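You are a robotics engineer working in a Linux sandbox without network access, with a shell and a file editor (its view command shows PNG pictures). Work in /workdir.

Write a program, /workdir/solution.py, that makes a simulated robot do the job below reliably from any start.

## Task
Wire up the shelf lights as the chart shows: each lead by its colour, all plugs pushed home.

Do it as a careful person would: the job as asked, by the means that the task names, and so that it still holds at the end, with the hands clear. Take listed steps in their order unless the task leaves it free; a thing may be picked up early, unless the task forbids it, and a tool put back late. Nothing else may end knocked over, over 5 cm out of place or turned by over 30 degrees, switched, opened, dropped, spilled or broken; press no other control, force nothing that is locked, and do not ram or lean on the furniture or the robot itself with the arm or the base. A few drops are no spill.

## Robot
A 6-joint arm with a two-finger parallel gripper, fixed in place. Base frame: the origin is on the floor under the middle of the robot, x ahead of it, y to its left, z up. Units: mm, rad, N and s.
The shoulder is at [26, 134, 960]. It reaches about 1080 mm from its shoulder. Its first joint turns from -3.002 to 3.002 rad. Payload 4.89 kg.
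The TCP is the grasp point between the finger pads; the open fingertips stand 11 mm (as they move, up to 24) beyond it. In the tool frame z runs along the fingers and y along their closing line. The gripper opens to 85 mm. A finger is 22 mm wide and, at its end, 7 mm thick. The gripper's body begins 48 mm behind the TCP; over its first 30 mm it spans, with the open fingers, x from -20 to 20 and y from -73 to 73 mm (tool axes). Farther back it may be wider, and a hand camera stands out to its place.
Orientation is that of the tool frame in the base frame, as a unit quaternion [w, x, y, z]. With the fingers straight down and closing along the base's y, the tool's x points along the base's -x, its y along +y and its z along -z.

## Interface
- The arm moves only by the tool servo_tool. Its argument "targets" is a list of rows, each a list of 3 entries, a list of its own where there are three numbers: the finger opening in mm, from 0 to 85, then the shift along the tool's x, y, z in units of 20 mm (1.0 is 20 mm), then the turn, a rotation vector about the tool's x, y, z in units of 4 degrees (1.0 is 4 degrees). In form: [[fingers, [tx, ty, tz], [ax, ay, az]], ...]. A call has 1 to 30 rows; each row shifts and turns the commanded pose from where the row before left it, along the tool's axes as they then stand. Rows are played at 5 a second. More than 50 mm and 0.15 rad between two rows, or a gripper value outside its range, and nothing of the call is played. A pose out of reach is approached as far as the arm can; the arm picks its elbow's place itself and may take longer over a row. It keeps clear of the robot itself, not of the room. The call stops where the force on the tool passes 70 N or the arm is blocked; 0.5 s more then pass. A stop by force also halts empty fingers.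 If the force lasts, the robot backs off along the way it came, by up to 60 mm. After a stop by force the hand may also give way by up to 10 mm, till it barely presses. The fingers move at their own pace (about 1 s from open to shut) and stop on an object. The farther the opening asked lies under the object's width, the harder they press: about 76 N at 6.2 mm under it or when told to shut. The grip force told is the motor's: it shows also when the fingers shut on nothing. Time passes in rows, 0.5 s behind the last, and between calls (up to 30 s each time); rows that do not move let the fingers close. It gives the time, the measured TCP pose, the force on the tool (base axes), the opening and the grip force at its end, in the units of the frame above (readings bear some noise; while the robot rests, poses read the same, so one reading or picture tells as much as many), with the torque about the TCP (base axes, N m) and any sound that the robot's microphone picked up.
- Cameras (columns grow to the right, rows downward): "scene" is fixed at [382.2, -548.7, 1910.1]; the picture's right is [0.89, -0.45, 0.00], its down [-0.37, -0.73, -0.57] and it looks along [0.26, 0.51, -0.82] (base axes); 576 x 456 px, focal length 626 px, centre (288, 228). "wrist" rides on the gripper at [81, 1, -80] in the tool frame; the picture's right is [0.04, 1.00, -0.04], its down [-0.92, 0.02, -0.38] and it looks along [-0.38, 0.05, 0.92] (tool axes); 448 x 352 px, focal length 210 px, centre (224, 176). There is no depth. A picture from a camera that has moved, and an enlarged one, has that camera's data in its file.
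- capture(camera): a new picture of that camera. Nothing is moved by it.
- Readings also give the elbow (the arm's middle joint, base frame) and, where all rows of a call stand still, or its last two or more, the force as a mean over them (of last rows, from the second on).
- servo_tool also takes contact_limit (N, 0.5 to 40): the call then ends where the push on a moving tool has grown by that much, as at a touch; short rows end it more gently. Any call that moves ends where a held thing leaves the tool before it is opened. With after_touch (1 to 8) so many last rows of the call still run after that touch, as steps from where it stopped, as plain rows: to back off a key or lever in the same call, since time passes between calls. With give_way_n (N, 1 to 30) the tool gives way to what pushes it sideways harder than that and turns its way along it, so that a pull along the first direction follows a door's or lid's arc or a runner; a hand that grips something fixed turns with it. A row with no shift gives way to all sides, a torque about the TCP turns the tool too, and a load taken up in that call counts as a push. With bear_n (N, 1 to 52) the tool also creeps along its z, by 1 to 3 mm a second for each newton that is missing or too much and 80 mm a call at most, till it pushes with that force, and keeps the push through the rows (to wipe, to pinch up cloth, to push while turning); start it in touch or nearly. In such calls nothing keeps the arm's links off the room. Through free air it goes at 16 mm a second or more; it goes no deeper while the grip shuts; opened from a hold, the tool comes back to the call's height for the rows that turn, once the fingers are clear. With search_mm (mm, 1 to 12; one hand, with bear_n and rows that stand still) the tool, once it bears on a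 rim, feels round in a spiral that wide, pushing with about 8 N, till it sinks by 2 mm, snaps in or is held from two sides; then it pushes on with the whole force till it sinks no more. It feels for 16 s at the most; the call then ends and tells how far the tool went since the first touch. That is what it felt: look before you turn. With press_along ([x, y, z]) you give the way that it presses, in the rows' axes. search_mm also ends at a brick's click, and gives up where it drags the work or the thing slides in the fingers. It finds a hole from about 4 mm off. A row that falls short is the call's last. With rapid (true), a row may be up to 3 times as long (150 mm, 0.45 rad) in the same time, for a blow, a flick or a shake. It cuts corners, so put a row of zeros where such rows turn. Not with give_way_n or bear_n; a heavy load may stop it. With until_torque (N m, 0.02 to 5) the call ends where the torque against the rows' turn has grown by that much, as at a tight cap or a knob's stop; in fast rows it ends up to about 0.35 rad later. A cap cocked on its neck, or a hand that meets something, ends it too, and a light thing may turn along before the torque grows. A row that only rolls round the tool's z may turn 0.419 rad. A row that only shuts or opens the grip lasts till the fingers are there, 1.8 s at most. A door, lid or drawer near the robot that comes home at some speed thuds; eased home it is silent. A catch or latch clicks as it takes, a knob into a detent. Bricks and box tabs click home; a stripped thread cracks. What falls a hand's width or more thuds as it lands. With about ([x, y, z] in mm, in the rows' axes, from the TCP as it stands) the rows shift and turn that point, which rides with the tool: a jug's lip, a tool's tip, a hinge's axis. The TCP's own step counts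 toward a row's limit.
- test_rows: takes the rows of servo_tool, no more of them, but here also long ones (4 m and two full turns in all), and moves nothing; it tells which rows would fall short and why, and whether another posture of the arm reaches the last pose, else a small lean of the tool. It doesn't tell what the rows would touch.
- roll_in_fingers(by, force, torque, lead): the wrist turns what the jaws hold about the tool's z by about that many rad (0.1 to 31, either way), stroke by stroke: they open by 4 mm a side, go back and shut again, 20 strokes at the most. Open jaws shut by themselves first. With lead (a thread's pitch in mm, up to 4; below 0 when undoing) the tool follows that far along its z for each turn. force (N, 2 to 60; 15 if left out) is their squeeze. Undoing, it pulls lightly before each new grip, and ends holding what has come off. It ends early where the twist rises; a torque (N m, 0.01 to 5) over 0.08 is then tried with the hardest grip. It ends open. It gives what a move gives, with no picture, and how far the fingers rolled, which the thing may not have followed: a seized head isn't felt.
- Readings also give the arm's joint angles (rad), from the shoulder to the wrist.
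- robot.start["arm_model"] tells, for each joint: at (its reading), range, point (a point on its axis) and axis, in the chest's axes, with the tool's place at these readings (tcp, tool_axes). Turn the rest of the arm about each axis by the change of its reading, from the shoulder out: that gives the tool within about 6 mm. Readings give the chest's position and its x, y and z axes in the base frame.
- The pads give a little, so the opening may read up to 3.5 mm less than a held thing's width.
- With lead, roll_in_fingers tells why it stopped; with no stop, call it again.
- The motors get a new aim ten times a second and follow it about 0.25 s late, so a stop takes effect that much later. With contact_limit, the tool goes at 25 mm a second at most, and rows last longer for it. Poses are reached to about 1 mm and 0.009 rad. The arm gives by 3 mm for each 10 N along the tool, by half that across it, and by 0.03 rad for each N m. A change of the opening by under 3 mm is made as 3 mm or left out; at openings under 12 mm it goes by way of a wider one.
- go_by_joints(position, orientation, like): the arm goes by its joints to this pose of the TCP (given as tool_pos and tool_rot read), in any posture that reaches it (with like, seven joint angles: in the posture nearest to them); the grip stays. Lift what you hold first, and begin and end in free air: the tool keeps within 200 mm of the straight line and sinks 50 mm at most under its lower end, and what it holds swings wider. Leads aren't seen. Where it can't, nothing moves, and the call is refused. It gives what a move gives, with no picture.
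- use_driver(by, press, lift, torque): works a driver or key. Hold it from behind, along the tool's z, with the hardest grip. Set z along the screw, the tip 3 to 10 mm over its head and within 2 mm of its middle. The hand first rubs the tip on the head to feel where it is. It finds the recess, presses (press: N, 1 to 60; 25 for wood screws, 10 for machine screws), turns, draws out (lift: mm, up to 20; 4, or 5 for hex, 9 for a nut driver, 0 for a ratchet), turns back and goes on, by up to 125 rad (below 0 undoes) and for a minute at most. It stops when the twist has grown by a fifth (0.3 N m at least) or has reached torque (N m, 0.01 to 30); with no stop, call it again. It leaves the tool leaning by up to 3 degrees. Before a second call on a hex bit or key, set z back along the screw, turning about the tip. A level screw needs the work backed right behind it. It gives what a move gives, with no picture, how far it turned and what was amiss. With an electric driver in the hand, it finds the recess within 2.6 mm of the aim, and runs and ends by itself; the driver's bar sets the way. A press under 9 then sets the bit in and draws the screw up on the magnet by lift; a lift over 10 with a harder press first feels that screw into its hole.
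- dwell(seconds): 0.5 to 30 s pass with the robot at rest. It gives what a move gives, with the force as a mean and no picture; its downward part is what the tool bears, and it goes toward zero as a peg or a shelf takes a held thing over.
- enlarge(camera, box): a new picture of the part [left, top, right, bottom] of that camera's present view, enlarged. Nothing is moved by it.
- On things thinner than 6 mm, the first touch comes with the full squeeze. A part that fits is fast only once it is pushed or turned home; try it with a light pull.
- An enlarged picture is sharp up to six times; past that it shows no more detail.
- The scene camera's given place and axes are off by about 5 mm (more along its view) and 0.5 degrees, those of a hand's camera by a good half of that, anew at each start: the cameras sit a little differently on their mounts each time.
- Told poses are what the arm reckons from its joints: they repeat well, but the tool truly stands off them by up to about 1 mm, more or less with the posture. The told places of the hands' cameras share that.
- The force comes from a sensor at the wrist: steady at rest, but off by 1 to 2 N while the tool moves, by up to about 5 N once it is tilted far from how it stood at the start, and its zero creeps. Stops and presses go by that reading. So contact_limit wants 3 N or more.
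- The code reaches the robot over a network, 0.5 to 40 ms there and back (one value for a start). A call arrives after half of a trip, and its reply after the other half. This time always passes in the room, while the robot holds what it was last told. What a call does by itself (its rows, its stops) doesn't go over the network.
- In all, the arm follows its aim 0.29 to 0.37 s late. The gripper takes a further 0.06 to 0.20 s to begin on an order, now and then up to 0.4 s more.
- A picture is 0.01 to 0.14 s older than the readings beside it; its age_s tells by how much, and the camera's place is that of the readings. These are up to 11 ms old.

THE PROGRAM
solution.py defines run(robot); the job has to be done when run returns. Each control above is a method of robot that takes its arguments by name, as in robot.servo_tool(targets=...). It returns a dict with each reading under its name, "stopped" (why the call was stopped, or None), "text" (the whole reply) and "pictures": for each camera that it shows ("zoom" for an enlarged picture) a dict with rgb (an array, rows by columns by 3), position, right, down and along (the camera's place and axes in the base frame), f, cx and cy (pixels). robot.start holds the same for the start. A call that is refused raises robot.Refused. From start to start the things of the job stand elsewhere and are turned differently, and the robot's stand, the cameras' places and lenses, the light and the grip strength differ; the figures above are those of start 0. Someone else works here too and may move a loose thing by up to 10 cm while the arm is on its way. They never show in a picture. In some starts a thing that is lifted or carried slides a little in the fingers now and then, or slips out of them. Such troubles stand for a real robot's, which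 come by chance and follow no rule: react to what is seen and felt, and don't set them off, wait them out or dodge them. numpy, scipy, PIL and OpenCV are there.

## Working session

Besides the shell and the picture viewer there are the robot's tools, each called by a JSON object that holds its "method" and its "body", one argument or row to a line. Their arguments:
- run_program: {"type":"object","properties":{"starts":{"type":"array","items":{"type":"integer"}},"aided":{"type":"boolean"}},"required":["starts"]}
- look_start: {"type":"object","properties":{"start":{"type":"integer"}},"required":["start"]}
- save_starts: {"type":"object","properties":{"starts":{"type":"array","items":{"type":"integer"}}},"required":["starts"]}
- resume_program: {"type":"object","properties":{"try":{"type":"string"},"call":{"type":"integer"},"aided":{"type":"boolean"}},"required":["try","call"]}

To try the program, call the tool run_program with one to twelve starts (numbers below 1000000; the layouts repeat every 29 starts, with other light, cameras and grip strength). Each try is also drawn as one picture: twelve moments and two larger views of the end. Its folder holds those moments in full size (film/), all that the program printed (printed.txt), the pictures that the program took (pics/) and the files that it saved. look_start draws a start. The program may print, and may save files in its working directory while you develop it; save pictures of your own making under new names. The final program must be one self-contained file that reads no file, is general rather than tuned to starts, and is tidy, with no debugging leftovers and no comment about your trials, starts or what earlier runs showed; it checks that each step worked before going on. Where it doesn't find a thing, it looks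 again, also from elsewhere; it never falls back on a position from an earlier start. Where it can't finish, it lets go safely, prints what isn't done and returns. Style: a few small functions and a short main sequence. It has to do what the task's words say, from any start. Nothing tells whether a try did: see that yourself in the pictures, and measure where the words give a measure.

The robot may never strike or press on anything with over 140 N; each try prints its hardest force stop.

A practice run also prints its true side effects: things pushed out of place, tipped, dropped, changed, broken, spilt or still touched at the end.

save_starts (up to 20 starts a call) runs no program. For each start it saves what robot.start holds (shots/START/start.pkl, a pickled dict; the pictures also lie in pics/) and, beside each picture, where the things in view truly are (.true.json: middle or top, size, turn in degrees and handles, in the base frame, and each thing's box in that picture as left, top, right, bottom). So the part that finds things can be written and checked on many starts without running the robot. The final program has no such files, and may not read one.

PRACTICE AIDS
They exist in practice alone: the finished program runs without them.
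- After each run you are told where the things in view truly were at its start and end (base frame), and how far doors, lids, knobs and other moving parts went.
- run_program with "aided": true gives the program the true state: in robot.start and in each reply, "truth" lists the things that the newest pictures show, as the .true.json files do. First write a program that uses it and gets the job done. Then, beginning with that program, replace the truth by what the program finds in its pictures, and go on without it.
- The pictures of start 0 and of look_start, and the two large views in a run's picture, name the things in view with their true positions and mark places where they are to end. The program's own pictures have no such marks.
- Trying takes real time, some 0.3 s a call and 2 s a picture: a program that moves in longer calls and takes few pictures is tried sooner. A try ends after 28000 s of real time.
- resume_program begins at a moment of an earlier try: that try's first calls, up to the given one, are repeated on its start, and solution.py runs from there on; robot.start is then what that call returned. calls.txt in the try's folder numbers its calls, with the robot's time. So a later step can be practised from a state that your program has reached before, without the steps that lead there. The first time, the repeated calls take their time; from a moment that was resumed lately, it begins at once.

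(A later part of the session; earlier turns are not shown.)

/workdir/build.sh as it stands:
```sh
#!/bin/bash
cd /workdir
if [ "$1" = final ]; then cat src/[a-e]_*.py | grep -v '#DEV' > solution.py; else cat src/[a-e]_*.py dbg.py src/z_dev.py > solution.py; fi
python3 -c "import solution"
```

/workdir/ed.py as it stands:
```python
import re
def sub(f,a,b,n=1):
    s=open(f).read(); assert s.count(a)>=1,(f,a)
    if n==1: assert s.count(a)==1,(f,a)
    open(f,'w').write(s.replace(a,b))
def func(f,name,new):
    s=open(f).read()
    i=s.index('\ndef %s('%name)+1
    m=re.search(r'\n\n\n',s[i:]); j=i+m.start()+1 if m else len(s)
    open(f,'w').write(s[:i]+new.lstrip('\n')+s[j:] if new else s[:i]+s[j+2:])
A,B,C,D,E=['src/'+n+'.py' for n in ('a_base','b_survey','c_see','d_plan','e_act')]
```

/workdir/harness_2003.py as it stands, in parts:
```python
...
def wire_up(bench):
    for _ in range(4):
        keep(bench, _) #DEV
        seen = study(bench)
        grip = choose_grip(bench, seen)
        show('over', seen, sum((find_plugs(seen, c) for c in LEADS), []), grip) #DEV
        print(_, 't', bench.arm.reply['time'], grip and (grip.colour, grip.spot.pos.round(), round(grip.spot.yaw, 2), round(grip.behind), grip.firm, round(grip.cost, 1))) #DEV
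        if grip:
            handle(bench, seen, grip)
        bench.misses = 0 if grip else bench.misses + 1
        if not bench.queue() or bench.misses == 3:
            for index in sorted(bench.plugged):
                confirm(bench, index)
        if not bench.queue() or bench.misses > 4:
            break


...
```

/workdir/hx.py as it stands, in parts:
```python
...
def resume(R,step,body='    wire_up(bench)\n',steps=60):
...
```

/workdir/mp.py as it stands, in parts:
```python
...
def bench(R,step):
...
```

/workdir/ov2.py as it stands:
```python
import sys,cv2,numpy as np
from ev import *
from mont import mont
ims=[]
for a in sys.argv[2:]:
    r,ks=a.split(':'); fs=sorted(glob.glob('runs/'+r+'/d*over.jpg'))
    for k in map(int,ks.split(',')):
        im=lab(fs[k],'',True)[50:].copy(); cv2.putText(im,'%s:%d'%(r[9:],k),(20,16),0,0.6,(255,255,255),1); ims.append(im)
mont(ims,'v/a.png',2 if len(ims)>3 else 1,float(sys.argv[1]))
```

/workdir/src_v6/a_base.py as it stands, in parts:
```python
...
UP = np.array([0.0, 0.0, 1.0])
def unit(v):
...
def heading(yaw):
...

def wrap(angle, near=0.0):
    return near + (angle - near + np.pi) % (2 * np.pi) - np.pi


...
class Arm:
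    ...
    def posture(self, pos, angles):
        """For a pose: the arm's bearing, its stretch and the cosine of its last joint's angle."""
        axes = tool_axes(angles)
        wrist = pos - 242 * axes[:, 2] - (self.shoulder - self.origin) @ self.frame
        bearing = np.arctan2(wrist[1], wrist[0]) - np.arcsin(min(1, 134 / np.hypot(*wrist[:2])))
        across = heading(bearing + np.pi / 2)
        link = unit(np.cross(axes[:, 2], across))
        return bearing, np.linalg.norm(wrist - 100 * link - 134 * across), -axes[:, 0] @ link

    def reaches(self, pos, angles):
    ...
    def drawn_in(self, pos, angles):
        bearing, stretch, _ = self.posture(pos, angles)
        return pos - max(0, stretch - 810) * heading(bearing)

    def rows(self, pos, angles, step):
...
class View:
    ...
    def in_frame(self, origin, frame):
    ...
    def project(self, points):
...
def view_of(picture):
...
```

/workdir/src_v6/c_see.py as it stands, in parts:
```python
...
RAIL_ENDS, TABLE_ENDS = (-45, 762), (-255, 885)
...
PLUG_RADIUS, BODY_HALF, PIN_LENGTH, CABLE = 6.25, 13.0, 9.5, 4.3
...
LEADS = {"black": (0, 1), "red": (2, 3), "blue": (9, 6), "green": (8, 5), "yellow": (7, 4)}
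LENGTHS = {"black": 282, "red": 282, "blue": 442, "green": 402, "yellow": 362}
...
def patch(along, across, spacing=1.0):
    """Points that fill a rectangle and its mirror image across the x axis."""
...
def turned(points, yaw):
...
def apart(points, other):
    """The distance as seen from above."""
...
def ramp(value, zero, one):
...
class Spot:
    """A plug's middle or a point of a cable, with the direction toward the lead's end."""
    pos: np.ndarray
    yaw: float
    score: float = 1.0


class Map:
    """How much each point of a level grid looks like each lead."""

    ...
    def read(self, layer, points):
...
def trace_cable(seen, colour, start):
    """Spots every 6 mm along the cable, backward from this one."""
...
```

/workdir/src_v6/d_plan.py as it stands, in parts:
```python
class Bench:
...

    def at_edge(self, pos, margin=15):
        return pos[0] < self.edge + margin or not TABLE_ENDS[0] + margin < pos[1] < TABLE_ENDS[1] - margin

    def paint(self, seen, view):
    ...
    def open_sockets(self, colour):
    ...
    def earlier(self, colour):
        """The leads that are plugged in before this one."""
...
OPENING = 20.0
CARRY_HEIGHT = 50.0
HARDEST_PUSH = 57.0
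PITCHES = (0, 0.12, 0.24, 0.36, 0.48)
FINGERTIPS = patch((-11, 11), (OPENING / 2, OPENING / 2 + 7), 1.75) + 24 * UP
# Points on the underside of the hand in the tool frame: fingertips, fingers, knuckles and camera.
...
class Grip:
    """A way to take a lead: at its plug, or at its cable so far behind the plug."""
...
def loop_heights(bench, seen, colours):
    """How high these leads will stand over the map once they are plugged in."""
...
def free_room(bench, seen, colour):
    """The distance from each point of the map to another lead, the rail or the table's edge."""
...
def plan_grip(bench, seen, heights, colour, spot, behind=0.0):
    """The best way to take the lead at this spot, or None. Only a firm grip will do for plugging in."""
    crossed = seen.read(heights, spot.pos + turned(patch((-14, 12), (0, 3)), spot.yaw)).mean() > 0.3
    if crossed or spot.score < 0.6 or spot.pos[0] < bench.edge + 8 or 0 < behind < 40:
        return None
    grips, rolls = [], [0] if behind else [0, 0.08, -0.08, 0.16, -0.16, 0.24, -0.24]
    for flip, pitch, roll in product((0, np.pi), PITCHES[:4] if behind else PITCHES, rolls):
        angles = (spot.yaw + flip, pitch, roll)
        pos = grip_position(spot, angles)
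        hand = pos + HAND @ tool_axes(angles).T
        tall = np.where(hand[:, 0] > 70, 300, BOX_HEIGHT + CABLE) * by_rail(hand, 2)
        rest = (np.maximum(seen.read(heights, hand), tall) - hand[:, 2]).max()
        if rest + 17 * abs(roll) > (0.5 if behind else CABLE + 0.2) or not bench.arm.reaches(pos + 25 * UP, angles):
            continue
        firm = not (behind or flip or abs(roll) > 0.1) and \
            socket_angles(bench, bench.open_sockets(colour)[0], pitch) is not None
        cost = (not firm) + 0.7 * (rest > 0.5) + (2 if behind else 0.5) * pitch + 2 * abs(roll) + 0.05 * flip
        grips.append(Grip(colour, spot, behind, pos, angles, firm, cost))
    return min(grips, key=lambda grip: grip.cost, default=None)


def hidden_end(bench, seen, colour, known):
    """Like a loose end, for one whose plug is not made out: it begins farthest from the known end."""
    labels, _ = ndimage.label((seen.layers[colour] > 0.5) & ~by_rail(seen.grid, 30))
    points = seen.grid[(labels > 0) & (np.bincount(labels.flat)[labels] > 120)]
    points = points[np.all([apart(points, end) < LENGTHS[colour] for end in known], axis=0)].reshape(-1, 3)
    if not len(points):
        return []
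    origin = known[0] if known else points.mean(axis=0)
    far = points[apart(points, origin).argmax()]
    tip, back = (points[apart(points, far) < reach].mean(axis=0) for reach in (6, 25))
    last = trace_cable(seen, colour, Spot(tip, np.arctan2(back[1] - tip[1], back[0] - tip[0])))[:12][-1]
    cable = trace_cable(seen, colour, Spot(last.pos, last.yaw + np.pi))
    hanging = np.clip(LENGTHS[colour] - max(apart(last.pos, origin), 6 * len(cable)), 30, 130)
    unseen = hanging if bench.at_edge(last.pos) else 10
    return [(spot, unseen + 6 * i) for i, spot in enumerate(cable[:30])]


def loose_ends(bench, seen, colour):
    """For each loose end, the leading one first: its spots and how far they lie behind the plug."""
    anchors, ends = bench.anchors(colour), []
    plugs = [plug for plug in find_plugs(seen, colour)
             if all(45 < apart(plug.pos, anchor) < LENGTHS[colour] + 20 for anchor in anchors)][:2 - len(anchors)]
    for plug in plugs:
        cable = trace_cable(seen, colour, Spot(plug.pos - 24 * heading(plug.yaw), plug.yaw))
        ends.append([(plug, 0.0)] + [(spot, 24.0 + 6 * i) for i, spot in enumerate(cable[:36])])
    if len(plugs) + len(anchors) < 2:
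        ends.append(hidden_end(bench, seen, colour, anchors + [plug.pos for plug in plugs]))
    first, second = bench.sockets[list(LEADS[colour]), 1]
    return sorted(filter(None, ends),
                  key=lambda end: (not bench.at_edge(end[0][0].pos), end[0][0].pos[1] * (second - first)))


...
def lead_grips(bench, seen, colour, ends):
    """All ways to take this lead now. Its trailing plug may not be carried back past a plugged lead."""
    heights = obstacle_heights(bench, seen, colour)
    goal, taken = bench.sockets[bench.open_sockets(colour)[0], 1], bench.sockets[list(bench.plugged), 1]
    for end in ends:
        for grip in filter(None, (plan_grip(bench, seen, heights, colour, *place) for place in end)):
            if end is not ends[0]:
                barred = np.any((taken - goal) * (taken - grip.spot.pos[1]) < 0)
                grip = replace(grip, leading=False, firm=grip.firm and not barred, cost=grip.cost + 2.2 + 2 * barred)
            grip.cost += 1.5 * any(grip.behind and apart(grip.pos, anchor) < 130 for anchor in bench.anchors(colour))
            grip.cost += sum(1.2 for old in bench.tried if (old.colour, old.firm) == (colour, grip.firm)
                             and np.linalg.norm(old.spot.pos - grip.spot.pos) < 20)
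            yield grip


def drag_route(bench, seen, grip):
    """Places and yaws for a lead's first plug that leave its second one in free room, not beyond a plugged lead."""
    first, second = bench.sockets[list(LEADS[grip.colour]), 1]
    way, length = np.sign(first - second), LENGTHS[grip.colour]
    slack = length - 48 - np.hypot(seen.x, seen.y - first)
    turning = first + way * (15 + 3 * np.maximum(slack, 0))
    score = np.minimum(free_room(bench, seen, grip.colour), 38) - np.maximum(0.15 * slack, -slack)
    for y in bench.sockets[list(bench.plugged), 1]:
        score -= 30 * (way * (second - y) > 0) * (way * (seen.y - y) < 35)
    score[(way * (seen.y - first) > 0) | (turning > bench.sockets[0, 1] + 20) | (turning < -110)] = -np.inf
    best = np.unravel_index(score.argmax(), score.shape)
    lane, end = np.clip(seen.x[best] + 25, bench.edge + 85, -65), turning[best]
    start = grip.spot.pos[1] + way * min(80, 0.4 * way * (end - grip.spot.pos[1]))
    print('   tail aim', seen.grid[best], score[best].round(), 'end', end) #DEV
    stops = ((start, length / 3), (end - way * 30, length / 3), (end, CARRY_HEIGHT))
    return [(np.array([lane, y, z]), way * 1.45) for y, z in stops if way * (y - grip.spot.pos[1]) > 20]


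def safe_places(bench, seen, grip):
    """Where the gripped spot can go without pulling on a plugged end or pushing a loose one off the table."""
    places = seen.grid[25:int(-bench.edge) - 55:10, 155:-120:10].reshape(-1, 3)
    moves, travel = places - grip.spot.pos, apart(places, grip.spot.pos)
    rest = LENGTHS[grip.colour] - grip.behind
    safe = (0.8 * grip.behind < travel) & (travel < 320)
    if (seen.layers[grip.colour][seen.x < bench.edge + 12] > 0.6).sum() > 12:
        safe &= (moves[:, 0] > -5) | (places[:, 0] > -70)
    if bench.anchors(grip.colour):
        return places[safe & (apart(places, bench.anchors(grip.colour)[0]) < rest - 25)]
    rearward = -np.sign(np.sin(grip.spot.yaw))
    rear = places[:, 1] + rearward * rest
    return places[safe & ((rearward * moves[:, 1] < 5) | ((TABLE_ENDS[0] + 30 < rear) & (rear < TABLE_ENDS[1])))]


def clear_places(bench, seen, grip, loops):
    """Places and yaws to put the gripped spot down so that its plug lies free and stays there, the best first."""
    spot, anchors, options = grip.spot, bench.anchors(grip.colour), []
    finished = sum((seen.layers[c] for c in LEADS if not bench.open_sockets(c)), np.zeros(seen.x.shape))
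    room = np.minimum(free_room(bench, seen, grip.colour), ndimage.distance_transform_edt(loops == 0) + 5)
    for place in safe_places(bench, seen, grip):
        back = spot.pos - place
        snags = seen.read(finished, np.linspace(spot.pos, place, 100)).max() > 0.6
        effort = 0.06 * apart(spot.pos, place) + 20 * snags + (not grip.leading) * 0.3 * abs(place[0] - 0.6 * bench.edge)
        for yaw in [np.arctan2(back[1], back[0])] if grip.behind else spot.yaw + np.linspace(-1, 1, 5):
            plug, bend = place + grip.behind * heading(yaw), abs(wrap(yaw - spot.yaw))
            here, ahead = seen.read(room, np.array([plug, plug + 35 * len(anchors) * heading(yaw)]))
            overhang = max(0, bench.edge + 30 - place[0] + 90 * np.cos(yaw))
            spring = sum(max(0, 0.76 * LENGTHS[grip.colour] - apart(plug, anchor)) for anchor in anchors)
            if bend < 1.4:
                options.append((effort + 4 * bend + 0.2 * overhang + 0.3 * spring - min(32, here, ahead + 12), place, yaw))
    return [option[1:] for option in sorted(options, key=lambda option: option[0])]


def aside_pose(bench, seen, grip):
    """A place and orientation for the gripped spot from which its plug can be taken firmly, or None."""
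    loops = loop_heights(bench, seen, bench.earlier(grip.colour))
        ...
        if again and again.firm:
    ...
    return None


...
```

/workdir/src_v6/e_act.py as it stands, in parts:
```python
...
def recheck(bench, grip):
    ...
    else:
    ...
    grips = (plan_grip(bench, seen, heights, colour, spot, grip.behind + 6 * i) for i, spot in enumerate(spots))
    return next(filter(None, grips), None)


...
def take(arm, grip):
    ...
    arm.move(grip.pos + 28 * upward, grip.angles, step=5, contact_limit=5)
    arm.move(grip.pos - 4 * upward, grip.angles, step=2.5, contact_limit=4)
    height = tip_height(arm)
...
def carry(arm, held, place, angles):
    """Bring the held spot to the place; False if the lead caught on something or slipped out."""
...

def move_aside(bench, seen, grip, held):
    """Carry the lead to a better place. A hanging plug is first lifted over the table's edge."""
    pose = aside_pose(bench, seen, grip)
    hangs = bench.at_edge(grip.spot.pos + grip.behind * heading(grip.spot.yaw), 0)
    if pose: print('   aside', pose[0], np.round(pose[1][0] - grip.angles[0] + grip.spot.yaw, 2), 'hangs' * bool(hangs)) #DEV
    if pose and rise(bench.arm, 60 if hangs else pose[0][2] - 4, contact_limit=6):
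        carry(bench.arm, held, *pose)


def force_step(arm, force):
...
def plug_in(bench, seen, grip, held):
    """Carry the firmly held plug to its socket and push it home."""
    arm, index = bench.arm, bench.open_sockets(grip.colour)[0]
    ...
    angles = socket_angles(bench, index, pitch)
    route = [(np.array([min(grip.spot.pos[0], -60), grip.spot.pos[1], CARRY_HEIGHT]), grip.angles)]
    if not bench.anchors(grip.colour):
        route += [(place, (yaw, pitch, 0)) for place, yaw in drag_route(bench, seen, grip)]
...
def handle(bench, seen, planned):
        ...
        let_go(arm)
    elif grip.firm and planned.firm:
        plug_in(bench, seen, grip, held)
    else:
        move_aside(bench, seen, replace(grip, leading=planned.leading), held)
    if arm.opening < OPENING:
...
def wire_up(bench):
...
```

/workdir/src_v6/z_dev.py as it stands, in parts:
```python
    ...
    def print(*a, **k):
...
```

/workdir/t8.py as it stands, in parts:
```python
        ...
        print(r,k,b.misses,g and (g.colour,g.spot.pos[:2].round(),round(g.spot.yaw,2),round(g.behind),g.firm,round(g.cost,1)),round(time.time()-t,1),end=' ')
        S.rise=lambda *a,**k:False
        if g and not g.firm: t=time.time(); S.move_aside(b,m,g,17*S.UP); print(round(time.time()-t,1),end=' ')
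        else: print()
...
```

View /workdir/v/b.png

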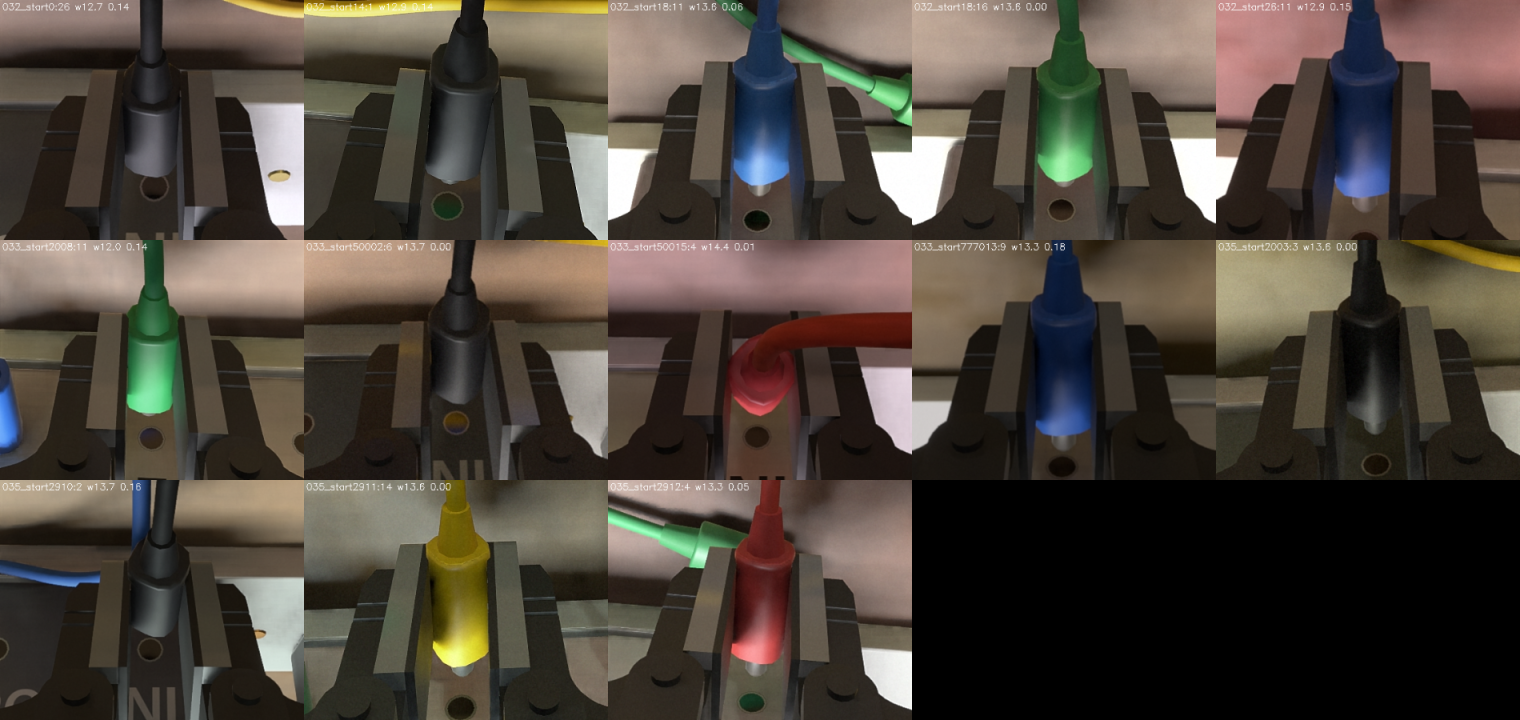

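```bash
cd /workdir && python3 - <<'E'
from ed import *
sub(A,'''def wrap(angle''','''def yaw_of(v):
    return np.arctan2(v[1], v[0])


def wrap(angle''')
sub(A,'np.arctan2(wrist[1], wrist[0])','yaw_of(wrist)')
open(C,'a').write('''

def far_end(seen, colour, start, length):
    """The point so far backward along the lead, which is taken to run straight where it is not seen."""
    cable = trace_cable(seen, colour, start)[:int(length / 6) + 1]
    return cable[-1].pos - (length + 6 - 6 * len(cable)) * heading(cable[-1].yaw)
''')
sub(C,'''    score: float = 1.0
''','''    score: float = 1.0

    def reversed(self):
        return Spot(self.pos, self.yaw + np.pi)
''')
sub(D,'''    def at_edge(self, pos, margin=15):
        return pos[0] < self.edge + margin or not TABLE_ENDS[0] + margin < pos[1] < TABLE_ENDS[1] - margin
''','''    def inside(self, points):
        """How far the points are from going over the table's edge."""
        x, y = points[..., 0], points[..., 1]
        return np.minimum.reduce([x - self.edge, y - TABLE_ENDS[0], TABLE_ENDS[1] - y])
''')
sub(D,'''HARDEST_PUSH = 57.0
''','''HARDEST_PUSH = 57.0
LONG_OVERHANG = 130.0
''')
sub(D,'''    crossed = seen.read(heights, spot.pos + turned(patch((-14, 12), (0, 3)), spot.yaw)).mean() > 0.3
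    if crossed or spot''','''    crossed, shared = (np.mean(seen.read(heights, spot.pos + turned(patch((-14, 12), (0, width)), spot.yaw)) > 2)
                       for width in (3, OPENING / 2 + 2))
    if crossed > 0.07 or spot''')
sub(D,'''        grips.append(Grip(colour, spot, behind, pos, angles, firm, cost))
''','''        if behind:
            cost += 3 * (shared > 0.05)
        elif shared > 0.11:
            pos = pos + (CABLE + FEEL_DEPTH) * UP  # stay above the cable that lies beside the plug
        grips.append(Grip(colour, spot, behind, pos, angles, firm, cost))
''')
sub(D,'CARRY_HEIGHT = 50.0\n','FEEL_DEPTH = 4.0\nCARRY_HEIGHT = 50.0\n')
sub(E,'grip.pos - 4 * upward','grip.pos - FEEL_DEPTH * upward')
sub(D,'Spot(tip, np.arctan2(back[1] - tip[1], back[0] - tip[0]))','Spot(tip, yaw_of(back - tip))')
sub(D,'Spot(last.pos, last.yaw + np.pi)','last.reversed()')
sub(D,'''    hanging = np.clip(LENGTHS[colour] - max(apart(last.pos, origin), 6 * len(cable)), 30, 130)
    unseen = hanging if bench.at_edge(last.pos) else 10
''','''    missing = LENGTHS[colour] - max(apart(last.pos, origin), 6 * len(cable))
    unseen = np.clip(missing, 30, LONG_OVERHANG if bench.anchors(colour) else 340) if bench.inside(last.pos) < 15 else 10
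''')
sub(D,'(not bench.at_edge(end[0][0].pos), ','(bench.inside(end[0][0].pos) > 15, ')
sub(D,'''Its trailing plug may not be carried back past a plugged lead."""''','''Its trailing plug is a last resort if it lies beyond a plugged lead."""''')
sub(D,'''                barred = np.any((taken - goal) * (taken - grip.spot.pos[1]) < 0)
                grip = replace(grip, leading=False, firm=grip.firm and not barred, cost=grip.cost + 2.2 + 2 * barred)
''','''                beyond = np.any((taken - goal) * (taken - grip.spot.pos[1]) < 0)
                grip = replace(grip, leading=False, cost=grip.cost + 2.2 + 2 * beyond)
''')
sub(D,'''    stops = ((start, length / 3), (end - way * 30, length / 3), (end, CARRY_HEIGHT))
    return [(np.array([lane, y, z]), way * 1.45) for y, z in stops if way * (y - grip.spot.pos[1]) > 20]
''','''    stops = [(start, length / 3), (end - way * 30, length / 3), (end, CARRY_HEIGHT)]
    if grip.leading:
        stops = [(y, z) for y, z in stops if way * (y - grip.spot.pos[1]) > 20]
    else:
        stops[0] = (end - way * 0.8 * length, length)
    return [(np.array([lane, y, z]), way * 1.45) for y, z in stops]
''')
func(D,'safe_places','''
def towed(end, start, places):
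    """Where a lead's end goes, as if on a stiff link, when a spot of the lead is moved from start to each place."""
    length = apart(end, start)
    for hand in np.linspace(start, places, 15):
        end = hand + length * unit((end - hand) * [1, 1, 0])
    return end


def safe_places(bench, seen, grip):
    """Where the gripped spot can go without pulling on a plugged end or pushing a loose one off the table."""
    start, rest = grip.spot.pos, max(LENGTHS[grip.colour] - grip.behind, 30)
    places = seen.grid[25:int(-bench.edge) - 55:10, 155:-120:10].reshape(-1, 3)
    safe = apart(places, start) < 320
    if (seen.layers[grip.colour][seen.x < bench.edge + 12] > 0.6).sum() > 12:
        safe &= places[:, 0] > min(start[0] - 5, -70)
    if bench.anchors(grip.colour):
        return places[safe & (apart(places, bench.anchors(grip.colour)[0]) < rest - 25)]
    rear, carried = far_end(seen, grip.colour, grip.spot, rest), ramp(rest, 300, 100)
    after = (1 - carried) * towed(rear, start, places) + carried * (rear + places - start)
    return places[safe & (bench.inside(after) > min(35, bench.inside(rear)))]


def layings(bench, seen, grip, end):
    """Safe places, each with a turn of the hand and how the plug at this end will lie then."""
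    spot, places = grip.spot, safe_places(bench, seen, grip)
    if grip.behind and bench.inside(end) > -LONG_OVERHANG:
        pulling = places[(places - spot.pos) @ unit(end - spot.pos) < -25]
        return [(place, wrap(yaw_of(plug - place) - yaw_of(end - spot.pos)), Spot(plug, yaw_of(plug - place)))
                for place, plug in zip(pulling, towed(end, spot.pos, pulling))]
    yaws = (-np.pi / 2, np.pi / 2) if grip.behind else spot.yaw + np.linspace(-1, 1, 5)
    return [(place, wrap(yaw - spot.yaw), Spot(place + grip.behind * heading(yaw), yaw))
            for place, yaw in product(places, yaws)]
''')
func(D,'clear_places','''
def best_first(bench, seen, grip, loops, options):
    """The layings sorted by how free the plug will lie and stay, and by how little they disturb."""
    anchors = bench.anchors(grip.colour)
    finished = sum((seen.layers[c] for c in LEADS if not bench.open_sockets(c)), np.zeros(seen.x.shape))
    room = np.minimum(free_room(bench, seen, grip.colour), ndimage.distance_transform_edt(loops == 0) + 5)

    def cost(option):
        place, turn, plug = option
        snags = seen.read(finished, np.linspace(grip.spot.pos, place, 100)).max() > 0.6
        off_lane = 0 if grip.leading else abs(place[0] - 0.6 * bench.edge)
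        here, ahead = seen.read(room, np.array([plug.pos, plug.pos + 35 * len(anchors) * heading(plug.yaw)]))
        overhang = max(0, 30 - bench.inside(place - 90 * heading(grip.spot.yaw + turn)))
        spring = sum(max(0, 0.76 * LENGTHS[grip.colour] - apart(plug.pos, anchor)) for anchor in anchors)
        return 0.06 * apart(grip.spot.pos, place) + 20 * snags + 4 * abs(turn) + 0.3 * (off_lane + overhang + spring) \\
            - min(32, here, ahead + 12)

    return sorted((option for option in options if abs(option[1]) < 1.8), key=cost)
''')
func(D,'aside_pose','''
def aside_route(bench, seen, grip):
    """Poses that bring the gripped spot to where its plug can be taken firmly, or None.
    A hanging end is first lifted over the table's edge; a long one is then laid out lengthwise."""
    loops = loop_heights(bench, seen, bench.earlier(grip.colour))
    end = far_end(seen, grip.colour, grip.spot.reversed(), grip.behind)
    options, low = best_first(bench, seen, grip, loops, layings(bench, seen, grip, end)), 16 if grip.behind else 30
    for heights, (place, turn, plug) in product((loops, 0 * loops), options):
        angles = (grip.angles[0] + turn, grip.angles[1], 0)
        again = bench.arm.reaches(place + 45 * UP, angles) and plan_grip(bench, seen, heights, grip.colour, plug)
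        if again and again.firm and bench.inside(plug.pos) > 20:
            hoist = bench.inside(end) <= -LONG_OVERHANG
            high = grip.behind + 30 if hoist else 60 if bench.inside(end) < 0 else low
            stops = [(grip.spot.pos, high, grip.angles)] + [(plug.pos, high, angles)] * int(hoist) + [(place, low, angles)]
            return [(np.array([*pos[:2], z]), orientation) for pos, z, orientation in stops]
    return None
''')
sub(D,'aside_pose(','aside_route(')
func(E,'move_aside','''
def move_aside(bench, seen, grip, held):
    route = aside_route(bench, seen, grip) #DEV
    if route: print('   aside', route[-1][0], np.round(route[-1][1][0] - grip.angles[0] + grip.spot.yaw, 2), 'hangs' * bool(route[0][0][2] > 50), 'hoist' * (len(route) > 2)) #DEV
    for pose in aside_route(bench, seen, grip) or []:
        if not carry(bench.arm, held, *pose):
            print('   FAILED aside') #DEV
            break
''')
sub(E,'''    """Carry the firmly held plug to its socket and push it home."""''','''    """Carry the firmly held plug to its socket and push it home. A trailing plug first lifts its lead clear."""''')
sub(E,'''    route = [(np.array([min(grip.spot.pos[0], -60), grip.spot.pos[1], CARRY_HEIGHT]), grip.angles)]
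''','''    height = CARRY_HEIGHT if grip.leading else LENGTHS[grip.colour]
    route = [(np.array([min(grip.spot.pos[0], -60), grip.spot.pos[1], height]), grip.angles)]
''')
sub(E,'''    return next(filter(None, grips), None)''','''    return next((replace(found, leading=grip.leading, firm=found.firm and grip.firm) for found in grips if found), None)''')
sub(E,'elif grip.firm and planned.firm:','elif grip.firm:')
sub(E,'move_aside(bench, seen, replace(grip, leading=planned.leading), held)','move_aside(bench, seen, grip, held)')
E
sed -i 's/S.rise=lambda/S.carry=lambda/; s/S.carry=lambda \*a,\*\*k:False/S.carry=lambda *a,**k:True/' t8.py
./build.sh && python3 t8.py 029_start15:0 029_start11:1 029_start12:0,6 035_start2005:0,1,2,3,4 035_start2003:0 033_start2003:1,2 035_start2910:1,2,3,7,20,21,22 035_start2911:0 035_start2912:2,6 033_start50002:0 032_start23:0
```

```text
029_start15 0 0 ('yellow', array([-50., 556.]), 5.03, 156, False, -2.0) 1.2    aside [-134.  640.   16.] 5.34  
0.1 029_start11 1 0 ('yellow', array([-49., 482.]), 4.98, 198, False, -2.0) 1.2    aside [-115.  680.   16.] 5.1  
0.1 029_start12 0 0 ('black', array([-184.,  171.]), 1.9, 0, True, 0.0) 1.1 
029_start12 6 0 ('red', array([-49.,  73.]), 1.25, 180, False, 1.0) 0.9    aside [-95. -70.  16.] 1.13  
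0.1 035_start2005 0 0 ('red', array([-47.,  99.]), 1.07, 180, False, -2.0) 1.5    aside [-114.  -70.   16.] 0.91  
0.1 035_start2005 1 0 ('yellow', array([-49., 548.]), 5.12, 180, False, -2.0) 1.5    aside [-124.  670.   16.] 5.31  
0.1 035_start2005 2 0 ('yellow', array([-170.,  716.]), 1.94, 162, False, -2.0) 1.4    aside [-174.  680.   16.] 1.95  
0.2 035_start2005 3 0 ('yellow', array([-83., 540.]), 5.19, 192, False, -2.0) 1.5    aside [-84. 660.  16.] 5.02  
0.4 035_start2005 4 0 ('blue', array([-199.,  572.]), 2.3, 214, False, -2.0) 1.0    aside [-64. 290.  16.] 2.16 hangs 
0.1 035_start2003 0 0 ('black', array([-52.,  41.]), 1.47, 108, False, 1.0) 1.3    aside [-132.  -10.   16.] 1.04  
0.1 033_start2003 1 0 ('black', array([-107., -241.]), 4.64, 42, False, 1.0) 1.2    aside [ -93. -100.   16.] 4.61 hangs 
0.1 033_start2003 2 0 ('black', array([-104., -252.]), 4.54, 54, False, 1.0) 1.2    aside [ -83. -100.   16.] 4.57 hangs 
0.1 035_start2910 1 0 ('black', array([-119.,  601.]), 4.26, 144, False, 1.0) 1.1    aside [-105.  630.   16.] 4.2  
0.1 035_start2910 2 0 ('black', array([-134.,  494.]), 4.63, 0, True, 0.8) 1.0 
035_start2910 3 0 ('red', array([-73., 147.]), 0.86, 0, True, 0.2) 0.9 
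035_start2910 7 1 ('blue', array([-138.,  815.]), 1.48, 0, True, 4.2) 0.7 
035_start2910 20 1 ('blue', array([-161.,  753.]), 1.33, 0, True, 4.2) 1.6 
035_start2910 21 0 ('blue', array([-197.,  389.]), 2.9, 316, False, 1.0) 0.7    aside [-155.  390.   16.] 1.57 hangs hoist
0.2 035_start2910 22 0 ('blue', array([-197.,  293.]), 2.94, 310, False, 1.0) 0.8    aside [-155.  240.   16.] 1.57 hangs hoist
0.3 035_start2911 0 0 ('yellow', array([-49., 485.]), 4.94, 204, False, -2.0) 1.3    aside [-124.  680.   16.] 5.08  
0.1 035_start2912 2 0 ('red', array([-48.,  73.]), 1.26, 180, False, 1.0) 1.0    aside [-104.  -30.   16.] 1.06  
0.1 035_start2912 6 0 ('yellow', array([-66., 469.]), 4.16, 210, False, -2.0) 0.8    aside [-124.  680.   16.] 4.2  
0.2 033_start50002 0 0 ('red', array([-47.,  -5.]), 1.06, 168, False, -2.0) 1.2    aside [-115. -100.   16.] 0.8  
0.1 032_start23 0 0 ('yellow', array([-48., 370.]), 5.01, 138, False, -2.0) 1.3    aside [-105.  550.   16.] 5.03  
0.1 
```

```bash
cd /workdir && python3 - <<'E'
from ed import *
func(D,'layings','''
def layings(bench, seen, grip, end):
    """Safe places, each with a turn of the hand and how the plug at this end will lie then."""
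    spot, places = grip.spot, safe_places(bench, seen, grip)
    if not grip.behind:
        return [(place, turn, Spot(place, spot.yaw + turn)) for place, turn in product(places, np.linspace(-1, 1, 5))]
    if bench.inside(end) < -LONG_OVERHANG:
        return [(place, wrap(yaw - spot.yaw), Spot(place + grip.behind * heading(yaw), yaw))
                for place in places if abs(place[0] - 0.55 * bench.edge) < 20 for yaw in (-np.pi / 2, np.pi / 2)]
    pulling = places[(places - spot.pos) @ unit(end - spot.pos) < -25]
    return [(place, wrap(yaw_of(plug - place) - yaw_of(end - spot.pos)), Spot(plug, yaw_of(plug - place)))
            for place, plug in zip(pulling, towed(end, spot.pos, pulling))]
''')
sub(D,'<= -LONG_OVERHANG','< -LONG_OVERHANG')
import hx
hx.resume('runs/035_start2910',21,steps=3)
E
```

```text
call 451
```

{"method": "resume_program", "body": {
  "try": "035_start2910",
  "call": 451
}}

```text
start 2910: the program ran to its end; ended at 1055 s after 106 calls; force stops 0; side effects: none; picture: runs/036_start2910/film.png
truly, at the start (base frame, mm): black lead middle [524.0, 32.0, 747.0]; black plug middle [513.0, 172.0, 750.0], turned 9.0 degrees; black plug middle [533.0, -109.0, 750.0], turned 9.0 degrees; red lead middle [564.0, 16.0, 747.0]; red plug middle [594.0, 142.0, 750.0], turned -31.0 degrees; red plug middle [631.0, -77.0, 750.0], turned -120.0 degrees; yellow lead middle [503.0, 505.0, 748.0]; yellow plug middle [480.0, 677.0, 750.0], turned -155.0 degrees; yellow plug middle [552.0, 336.0, 750.0], turned 5.0 degrees; green lead middle [534.0, 258.0, 747.0]; green plug middle [512.0, 456.0, 750.0], turned 10.0 degrees; green plug middle [490.0, 81.0, 750.0], turned -88.0 degrees; blue lead middle [482.0, 505.0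, 747.0]; blue plug middle [463.0, 725.0, 750.0], turned 10.0 degrees; blue plug middle [506.0, 286.0, 750.0], turned 170.0 degrees
truly, at the end (base frame, mm): red lead middle [549.0, 461.0, 771.0]; red plug middle [618.0, 447.0, 779.0], turned -82.0 degrees; yellow lead middle [505.0, 556.0, 747.0]; yellow plug middle [530.0, 378.0, 750.0], turned 13.0 degrees; green lead middle [550.0, 261.0, 747.0]; green plug middle [505.0, 455.0, 750.0], turned 23.0 degrees; green plug middle [539.0, 71.0, 750.0], turned -28.0 degrees; blue lead middle [576.0, 147.0, 766.0]; blue plug middle [671.0, 4.0, 780.0], turned 69.0 degrees; blue plug middle [634.0, 314.0, 780.0], turned -132.0 degrees
{0, 1, 2, 3, 6, 9} {0, 1, 2, 3, 6, 9} failed steps 0 aside 1
```

```bash
cd /workdir && python3 sm.py 036_start2910:0:5; python3 -c "
import hx
hx.resume('runs/035_start2910',7,steps=4)"
```

```text
== 036_start2910
0 blue -197 390 2.98 316 - 1.0 | rc 0.9, - t0.1 w0.8 aside -135. 350.  4.71 hangs hoist
1 blue -135 25 4.71 0 F 0.0 | rc 0.99, F t0.3 w12.3 tail -155. 362.  seat 9
2 blue -171 335 1.98 0 F 0.0 | rc 0.99, F t0.1 w12.3 seat 6
call 275
```

{"method": "resume_program", "body": {
  "try": "035_start2910",
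  "call": 275
}}

```text
start 2910: the program ran to its end; ended at 801 s after 127 calls; force stops 0; side effects: none; picture: runs/037_start2910/film.png
truly, at the start (base frame, mm): black lead middle [524.0, 32.0, 747.0]; black plug middle [513.0, 172.0, 750.0], turned 9.0 degrees; black plug middle [533.0, -109.0, 750.0], turned 9.0 degrees; red lead middle [564.0, 16.0, 747.0]; red plug middle [594.0, 142.0, 750.0], turned -31.0 degrees; red plug middle [631.0, -77.0, 750.0], turned -120.0 degrees; yellow lead middle [503.0, 505.0, 748.0]; yellow plug middle [480.0, 677.0, 750.0], turned -155.0 degrees; yellow plug middle [552.0, 336.0, 750.0], turned 5.0 degrees; green lead middle [534.0, 258.0, 747.0]; green plug middle [512.0, 456.0, 750.0], turned 10.0 degrees; green plug middle [490.0, 81.0, 750.0], turned -88.0 degrees; blue lead middle [482.0, 505.0, 747.0]; blue plug middle [463.0, 725.0, 750.0], turned 10.0 degrees; blue plug middle [506.0, 286.0, 750.0], turned 170.0 degrees
truly, at the end (base frame, mm): black lead middle [521.0, 626.0, 770.0]; black plug middle [590.0, 669.0, 779.0], turned -56.0 degrees; black plug middle [600.0, 581.0, 779.0], turned -86.0 degrees; red lead middle [539.0, 474.0, 771.0]; red plug middle [607.0, 537.0, 779.0], turned -89.0 degrees; red plug middle [618.0, 447.0, 779.0], turned -80.0 degrees; yellow lead middle [506.0, 557.0, 747.0]; yellow plug middle [493.0, 737.0, 750.0], turned 4.0 degrees; yellow plug middle [538.0, 380.0, 750.0], turned -173.0 degrees; green lead middle [556.0, 237.0, 754.0]; green plug middle [516.0, 431.0, 750.0], turned 13.0 degrees; green plug middle [660.0, 103.0, 779.0], turned 92.0 degrees; blue lead middle [578.0, 152.0, 757.0]; blue plug middle [672.0, 4.0, 779.0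], turned -86.0 degrees; blue plug middle [634.0, 314.0, 779.0], turned 39.0 degrees
{0, 1, 2, 3, 6, 8, 9} {0, 1, 2, 3, 6, 8, 9} failed steps 0 aside 0
```

```bash
cd /workdir && python3 sm.py 037_start2910:0:5; grep -n "call" runs/037_start2910/log.txt | cut -c1-150| head; python3 ov2.py 0.6 037_start2910:1,2,3,4; python3 -c "
import hx
hx.resume('runs/035_start2005',4,steps=2)"
```

```text
== 037_start2910
1 blue -138 814 1.47 0 F 4.3 | rc 0.96, F t0.0 w12.7 tail -153. 363.  !28 seat 9
2 blue -148 327 1.2 0 F 0.0 | rc 0.99, F t0.1 w12.3 seat 6 closer [-120.
3 green -94 103 3.86 0 F 0.1 | rc 0.99, F t0.0 w12.3 tail -153. 411.  seat 8
6:   [call 28 t 569  ['out of reach, approached as far as the arm can: row 6 (row 6: joint 3 at its end (1 is at the shoulder); short by 11.0 mm and 0
call 148
```

View /workdir/v/a.png

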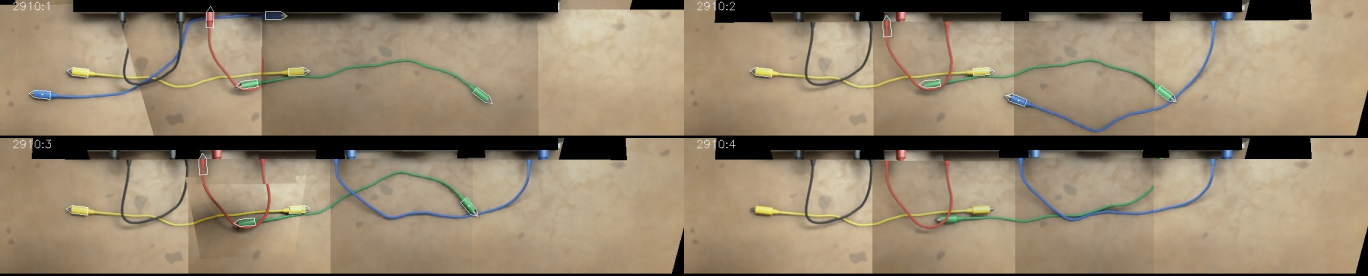

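```bash
cd /workdir && grep -n "call 28" runs/037_start2910/log.txt | cut -c1-500; python3 - <<'E'
from ed import *
sub(A,'''        bearing, stretch, _ = self.posture(pos, angles)
        return pos - max(0, stretch - 810) * heading(bearing)
''','''        for _ in range(4):
            bearing, stretch, _ = self.posture(pos, angles)
            pos = pos - max(0, stretch - 810) * heading(bearing)
        return pos
''')
import hx
hx.resume('runs/035_start2005',4,steps=2)
E
```

```text
6:   [call 28 t 569  ['out of reach, approached as far as the arm can: row 6 (row 6: joint 3 at its end (1 is at the shoulder); short by 11.0 mm and 0.0 rad)'] F [0.1, 0.3, -0.8] w 12.7]
call 148
```

{"method": "resume_program", "body": {
  "try": "035_start2005",
  "call": 148
}}

```text
start 2005: the program ran to its end; ended at 417 s after 61 calls; force stops 0; side effects: lt yellow lead a on the floor; lt yellow lead b on the floor; lt blue lead a on the floor; lt blue lead b on the floor; picture: runs/038_start2005/film.png
truly, at the start (base frame, mm): black lead middle [519.0, 42.0, 747.0]; black plug middle [512.0, 179.0, 750.0], turned 1.0 degrees; black plug middle [484.0, -91.0, 750.0], turned 152.0 degrees; red lead middle [624.0, 202.0, 747.0]; red plug middle [643.0, 339.0, 750.0], turned 2.0 degrees; red plug middle [584.0, 68.0, 750.0], turned 171.0 degrees; yellow lead middle [630.0, 619.0, 748.0]; yellow plug middle [586.0, 795.0, 750.0], turned 19.0 degrees; yellow plug middle [658.0, 440.0, 750.0], turned 178.0 degrees; green lead middle [565.0, 336.0, 746.0]; green plug middle [551.0, 526.0, 750.0], turned -16.0 degrees; green plug middle [561.0, 149.0, 750.0], turned 156.0 degrees; blue lead middle [630.0, 468.0, 746.0]; blue plug middle [665.0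, 686.0, 750.0], turned 170.0 degrees; blue plug middle [619.0, 248.0, 750.0], turned 2.0 degrees
truly, at the end (base frame, mm): black lead middle [586.0, 653.0, 757.0]; black plug middle [668.0, 736.0, 779.0], turned 89.0 degrees; black plug middle [575.0, 519.0, 750.0], turned -173.0 degrees; red lead middle [528.0, -2.0, 747.0]; red plug middle [580.0, 129.0, 750.0], turned 144.0 degrees; red plug middle [518.0, -135.0, 750.0], turned -159.0 degrees; yellow lead middle [435.0, 636.0, 7.0]; yellow plug middle [590.0, 548.0, 10.0], turned 65.0 degrees; yellow plug middle [295.0, 748.0, 10.0], turned 41.0 degrees; green lead middle [542.0, 360.0, 746.0]; green plug middle [546.0, 554.0, 750.0], turned -17.0 degrees; green plug middle [556.0, 163.0, 750.0], turned 179.0 degrees; blue lead middle [431.0, 306.0, 8.0]; blue plug middle [394.0, 207.0, 10.0], turned 103.0 degrees; blue plug middle [286.0, 279.0, 10.0], turned 138.0 degrees
{0} {0} failed steps 0 aside 1
```

```bash
cd /workdir && head -8 runs/038_start2005/log.txt | cut -c1-200; ls runs/038_start2005/film; sed -n 10,22p runs/038_start2005/calls.txt; cat src/z_dev.py dbg.py
```

```text
0 t 271.8 ('blue', array([-200.,  572.,    5.]), 2.3, 214, False, -2.0)
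   recheck (array([-196.3,  567.6,    2.2]), array([2.3, 0. , 0. ]), 1.0, False)
   touch 0.1 off [ 0.1 -0.7  0.1] width 3.0
   aside [-64. 280.  16.] 2.16 hangs 
   [call 22 t 318  ['heard: thud, thud'] F [-0.6, -0.4, -0.5] w 19.6]
1 t 332.1 ('black', array([-154.,  111.,    5.]), 1.56, 0, True, 0.0)
   recheck (array([-154.1,  110.5,    6.2]), array([1.6, 0. , 0. ]), 0.84, True)
   touch -0.1 off [ 0.9  0.1 -0.1] width 12.9
00_0s.png
01_21s.png
02_43s.png
03_67s.png
04_85s.png
05_120s.png
06_151s.png
07_189s.png
08_232s.png
09_282s.png
10_370s.png
11_417s.png
10 9.3 s enlarge
11 9.4 s enlarge
12 9.4 s enlarge
13 12.5 s servo_tool
14 12.5 s enlarge
15 12.6 s enlarge
16 12.6 s enlarge
17 15.1 s servo_tool
18 15.1 s enlarge
19 15.1 s enlarge
20 15.2 s enlarge
21 15.2 s enlarge
22 17.3 s servo_tool


np.set_printoptions(precision=1, suppress=True, linewidth=200, legacy='1.25')
_n = [0]
def keep(bench, step):
    import pickle
    a, c = bench.arm, bench.camera
    pickle.dump(dict(origin=a.origin, frame=a.frame, shoulder=a.shoulder, mount=vars(replace(c.mount, rgb=None)), error=c.error, call=_W[0].n,
                     bench={k: v for k, v in vars(bench).items() if k not in ('arm', 'camera', 'tried')}), open('s%02d.pkl' % step, 'wb'))
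_W = [None]
def show(name, seen, spots, grip=None):
    _n[0] += 1
    cv2.imwrite('d%03d_%s.jpg' % (_n[0], name), draw_map(seen, spots, [grip.spot] if grip else []))
def snap_hand(bench, held, name):
    _n[0] += 1
    v = bench.camera.zoom(bench.camera.pixels(bench.arm.pos + bench.arm.axes @ held), 4)
    cv2.imwrite('d%03d_%s.png' % (_n[0], name), v.rgb[..., ::-1])
    import pickle
    pickle.dump(dict(view=vars(v), pos=bench.arm.pos, axes=bench.arm.axes, held=held, angles=bench.arm.angles, width=bench.arm.width), open('d%03d_%s.pkl' % (_n[0], name), 'wb'))
_run = run
_print = print
def run(robot):
    global print
    log = open('log.txt', 'w', buffering=1)
    lines = []
    def print(*a, **k):
        _print(*a, **k, file=log); lines.append(' '.join(map(str, a)))
    class W:
        start = robot.start; Refused = robot.Refused; n = 0
        def __getattr__(s, name):
            def f(**k):
                r = getattr(robot, name)(**k); W.n += 1
                ex = [l for l in r['text'].split('\n') if l.startswith('heard') or 'short' in l]
                if name == 'servo_tool' and (r['stopped'] and (k.get('contact_limit') in (None, 5, 6) or 'as much as was asked' not in r['stopped']) or (ex and ex != ['heard: snap'])):
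                    print('   [call %d t %.0f %s %s F %s w %s]' % (W.n, r['time'], (r['stopped'] or '')[:110], ex, r['wrist_force'], r['grip_width']))
                return r
            return f
    _W[0] = W
    _run(W())
    _print(lines[-1], 'failed steps', sum('FAILED' in l for l in lines), 'aside', sum('aside' in l for l in lines))
import cv2,numpy as np
COL={'black':(200,200,200),'red':(0,0,255),'yellow':(0,220,255),'green':(0,200,0),'blue':(255,100,0)}
def draw_map(m,spots=(),traces=()):
    a=m.rgb[...,::-1].copy();b=np.clip(sum(m.layers[c][...,None]*np.array(COL[c]) for c in COL),0,255).astype(np.uint8)
    a=a[::-1,::-1].copy();b=b[::-1,::-1].copy()
    px=lambda p:(int(round((m.y.max()-p[1])/m.cell)),int(round((m.x.max()-p[0])/m.cell)))
    for s in spots:
        d=np.array([np.cos(s.yaw),np.sin(s.yaw),0]);n=np.array([-d[1],d[0],0])
        cv2.polylines(a,[np.array([px(s.pos+d*u+n*v) for u,v in((13,6.25),(23,0),(13,-6.25),(-13,-6.25),(-13,6.25))])],True,(255,255,255))
        cv2.putText(b,'%.2f'%s.score,px(s.pos+[-20,10,0]),0,0.45,(255,255,255))
    for s in traces: cv2.circle(a,px(s.pos),1,(255,255,255),-1)
    return np.vstack([a,b])
```

```bash
cd /workdir && cat > hs.py <<'E'
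import hx,sys
BODY='''    global carry, let_go
    c0,l0,k=carry,let_go,[0]
    def shot():
        k[0]+=1; v=view_of(robot.capture(camera='scene')['pictures']['scene']).in_frame(arm.origin,arm.frame)
        p=np.clip(v.project(arm.pos*[1,1,0]),[144,114],[432,342]); z=robot.enlarge(camera='scene',box=[int(p[0]-144),int(p[1]-114),int(p[0]+144),int(p[1]+114)])['pictures']['zoom']['rgb']
        w=robot.capture(camera='wrist')['pictures']['wrist']['rgb']
        cv2.imwrite('x%02d.png'%k[0],np.vstack([cv2.resize(z,(448,352)),w])[...,::-1])
    def carry(*a):
        r=c0(*a); shot(); return r
    def let_go(a):
        shot(); l0(a); shot()
    wire_up(bench)
'''
hx.resume('runs/'+sys.argv[1],int(sys.argv[2]),BODY,steps=int(sys.argv[3]))
E
python3 hs.py 035_start2005 4 1
```

```text
call 148
```

{"method": "resume_program", "body": {
  "try": "035_start2005",
  "call": 148
}}

```text
start 2005: the program ran to its end; ended at 332 s after 42 calls; force stops 0; side effects: lt yellow lead a on the floor; lt yellow lead b on the floor; lt blue lead a on the floor; lt blue lead b on the floor; picture: runs/039_start2005/film.png
truly, at the start (base frame, mm): black lead middle [519.0, 42.0, 747.0]; black plug middle [512.0, 179.0, 750.0], turned 1.0 degrees; black plug middle [484.0, -91.0, 750.0], turned 152.0 degrees; red lead middle [624.0, 202.0, 747.0]; red plug middle [643.0, 339.0, 750.0], turned 2.0 degrees; red plug middle [584.0, 68.0, 750.0], turned 171.0 degrees; yellow lead middle [630.0, 619.0, 748.0]; yellow plug middle [586.0, 795.0, 750.0], turned 19.0 degrees; yellow plug middle [658.0, 440.0, 750.0], turned 178.0 degrees; green lead middle [565.0, 336.0, 746.0]; green plug middle [551.0, 526.0, 750.0], turned -16.0 degrees; green plug middle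 [561.0, 149.0, 750.0], turned 156.0 degrees; blue lead middle [630.0, 468.0, 746.0]; blue plug middle [665.0, 686.0, 750.0], turned 170.0 degrees; blue plug middle [619.0, 248.0, 750.0], turned 2.0 degrees
truly, at the end (base frame, mm): black lead middle [516.0, 44.0, 747.0]; black plug middle [479.0, -89.0, 750.0], turned 155.0 degrees; red lead middle [528.0, -2.0, 747.0]; red plug middle [577.0, 130.0, 750.0], turned -22.0 degrees; red plug middle [518.0, -135.0, 750.0], turned -157.0 degrees; yellow lead middle [435.0, 636.0, 7.0]; yellow plug middle [590.0, 548.0, 10.0], turned 65.0 degrees; green lead middle [545.0, 346.0, 746.0]; green plug middle [546.0, 545.0, 750.0], turned -9.0 degrees; blue lead middle [446.0, 274.0, 8.0]; blue plug middle [409.0, 172.0, 10.0], turned 98.0 degrees; blue plug middle [283.0, 288.0, 10.0], turned 118.0 degrees
set() set() failed steps 0 aside 1
```

```bash
cd /workdir && python3 mont.py v/a.png 4 0.85 runs/039_start2005/x*.png
```

```text
(no output)
```

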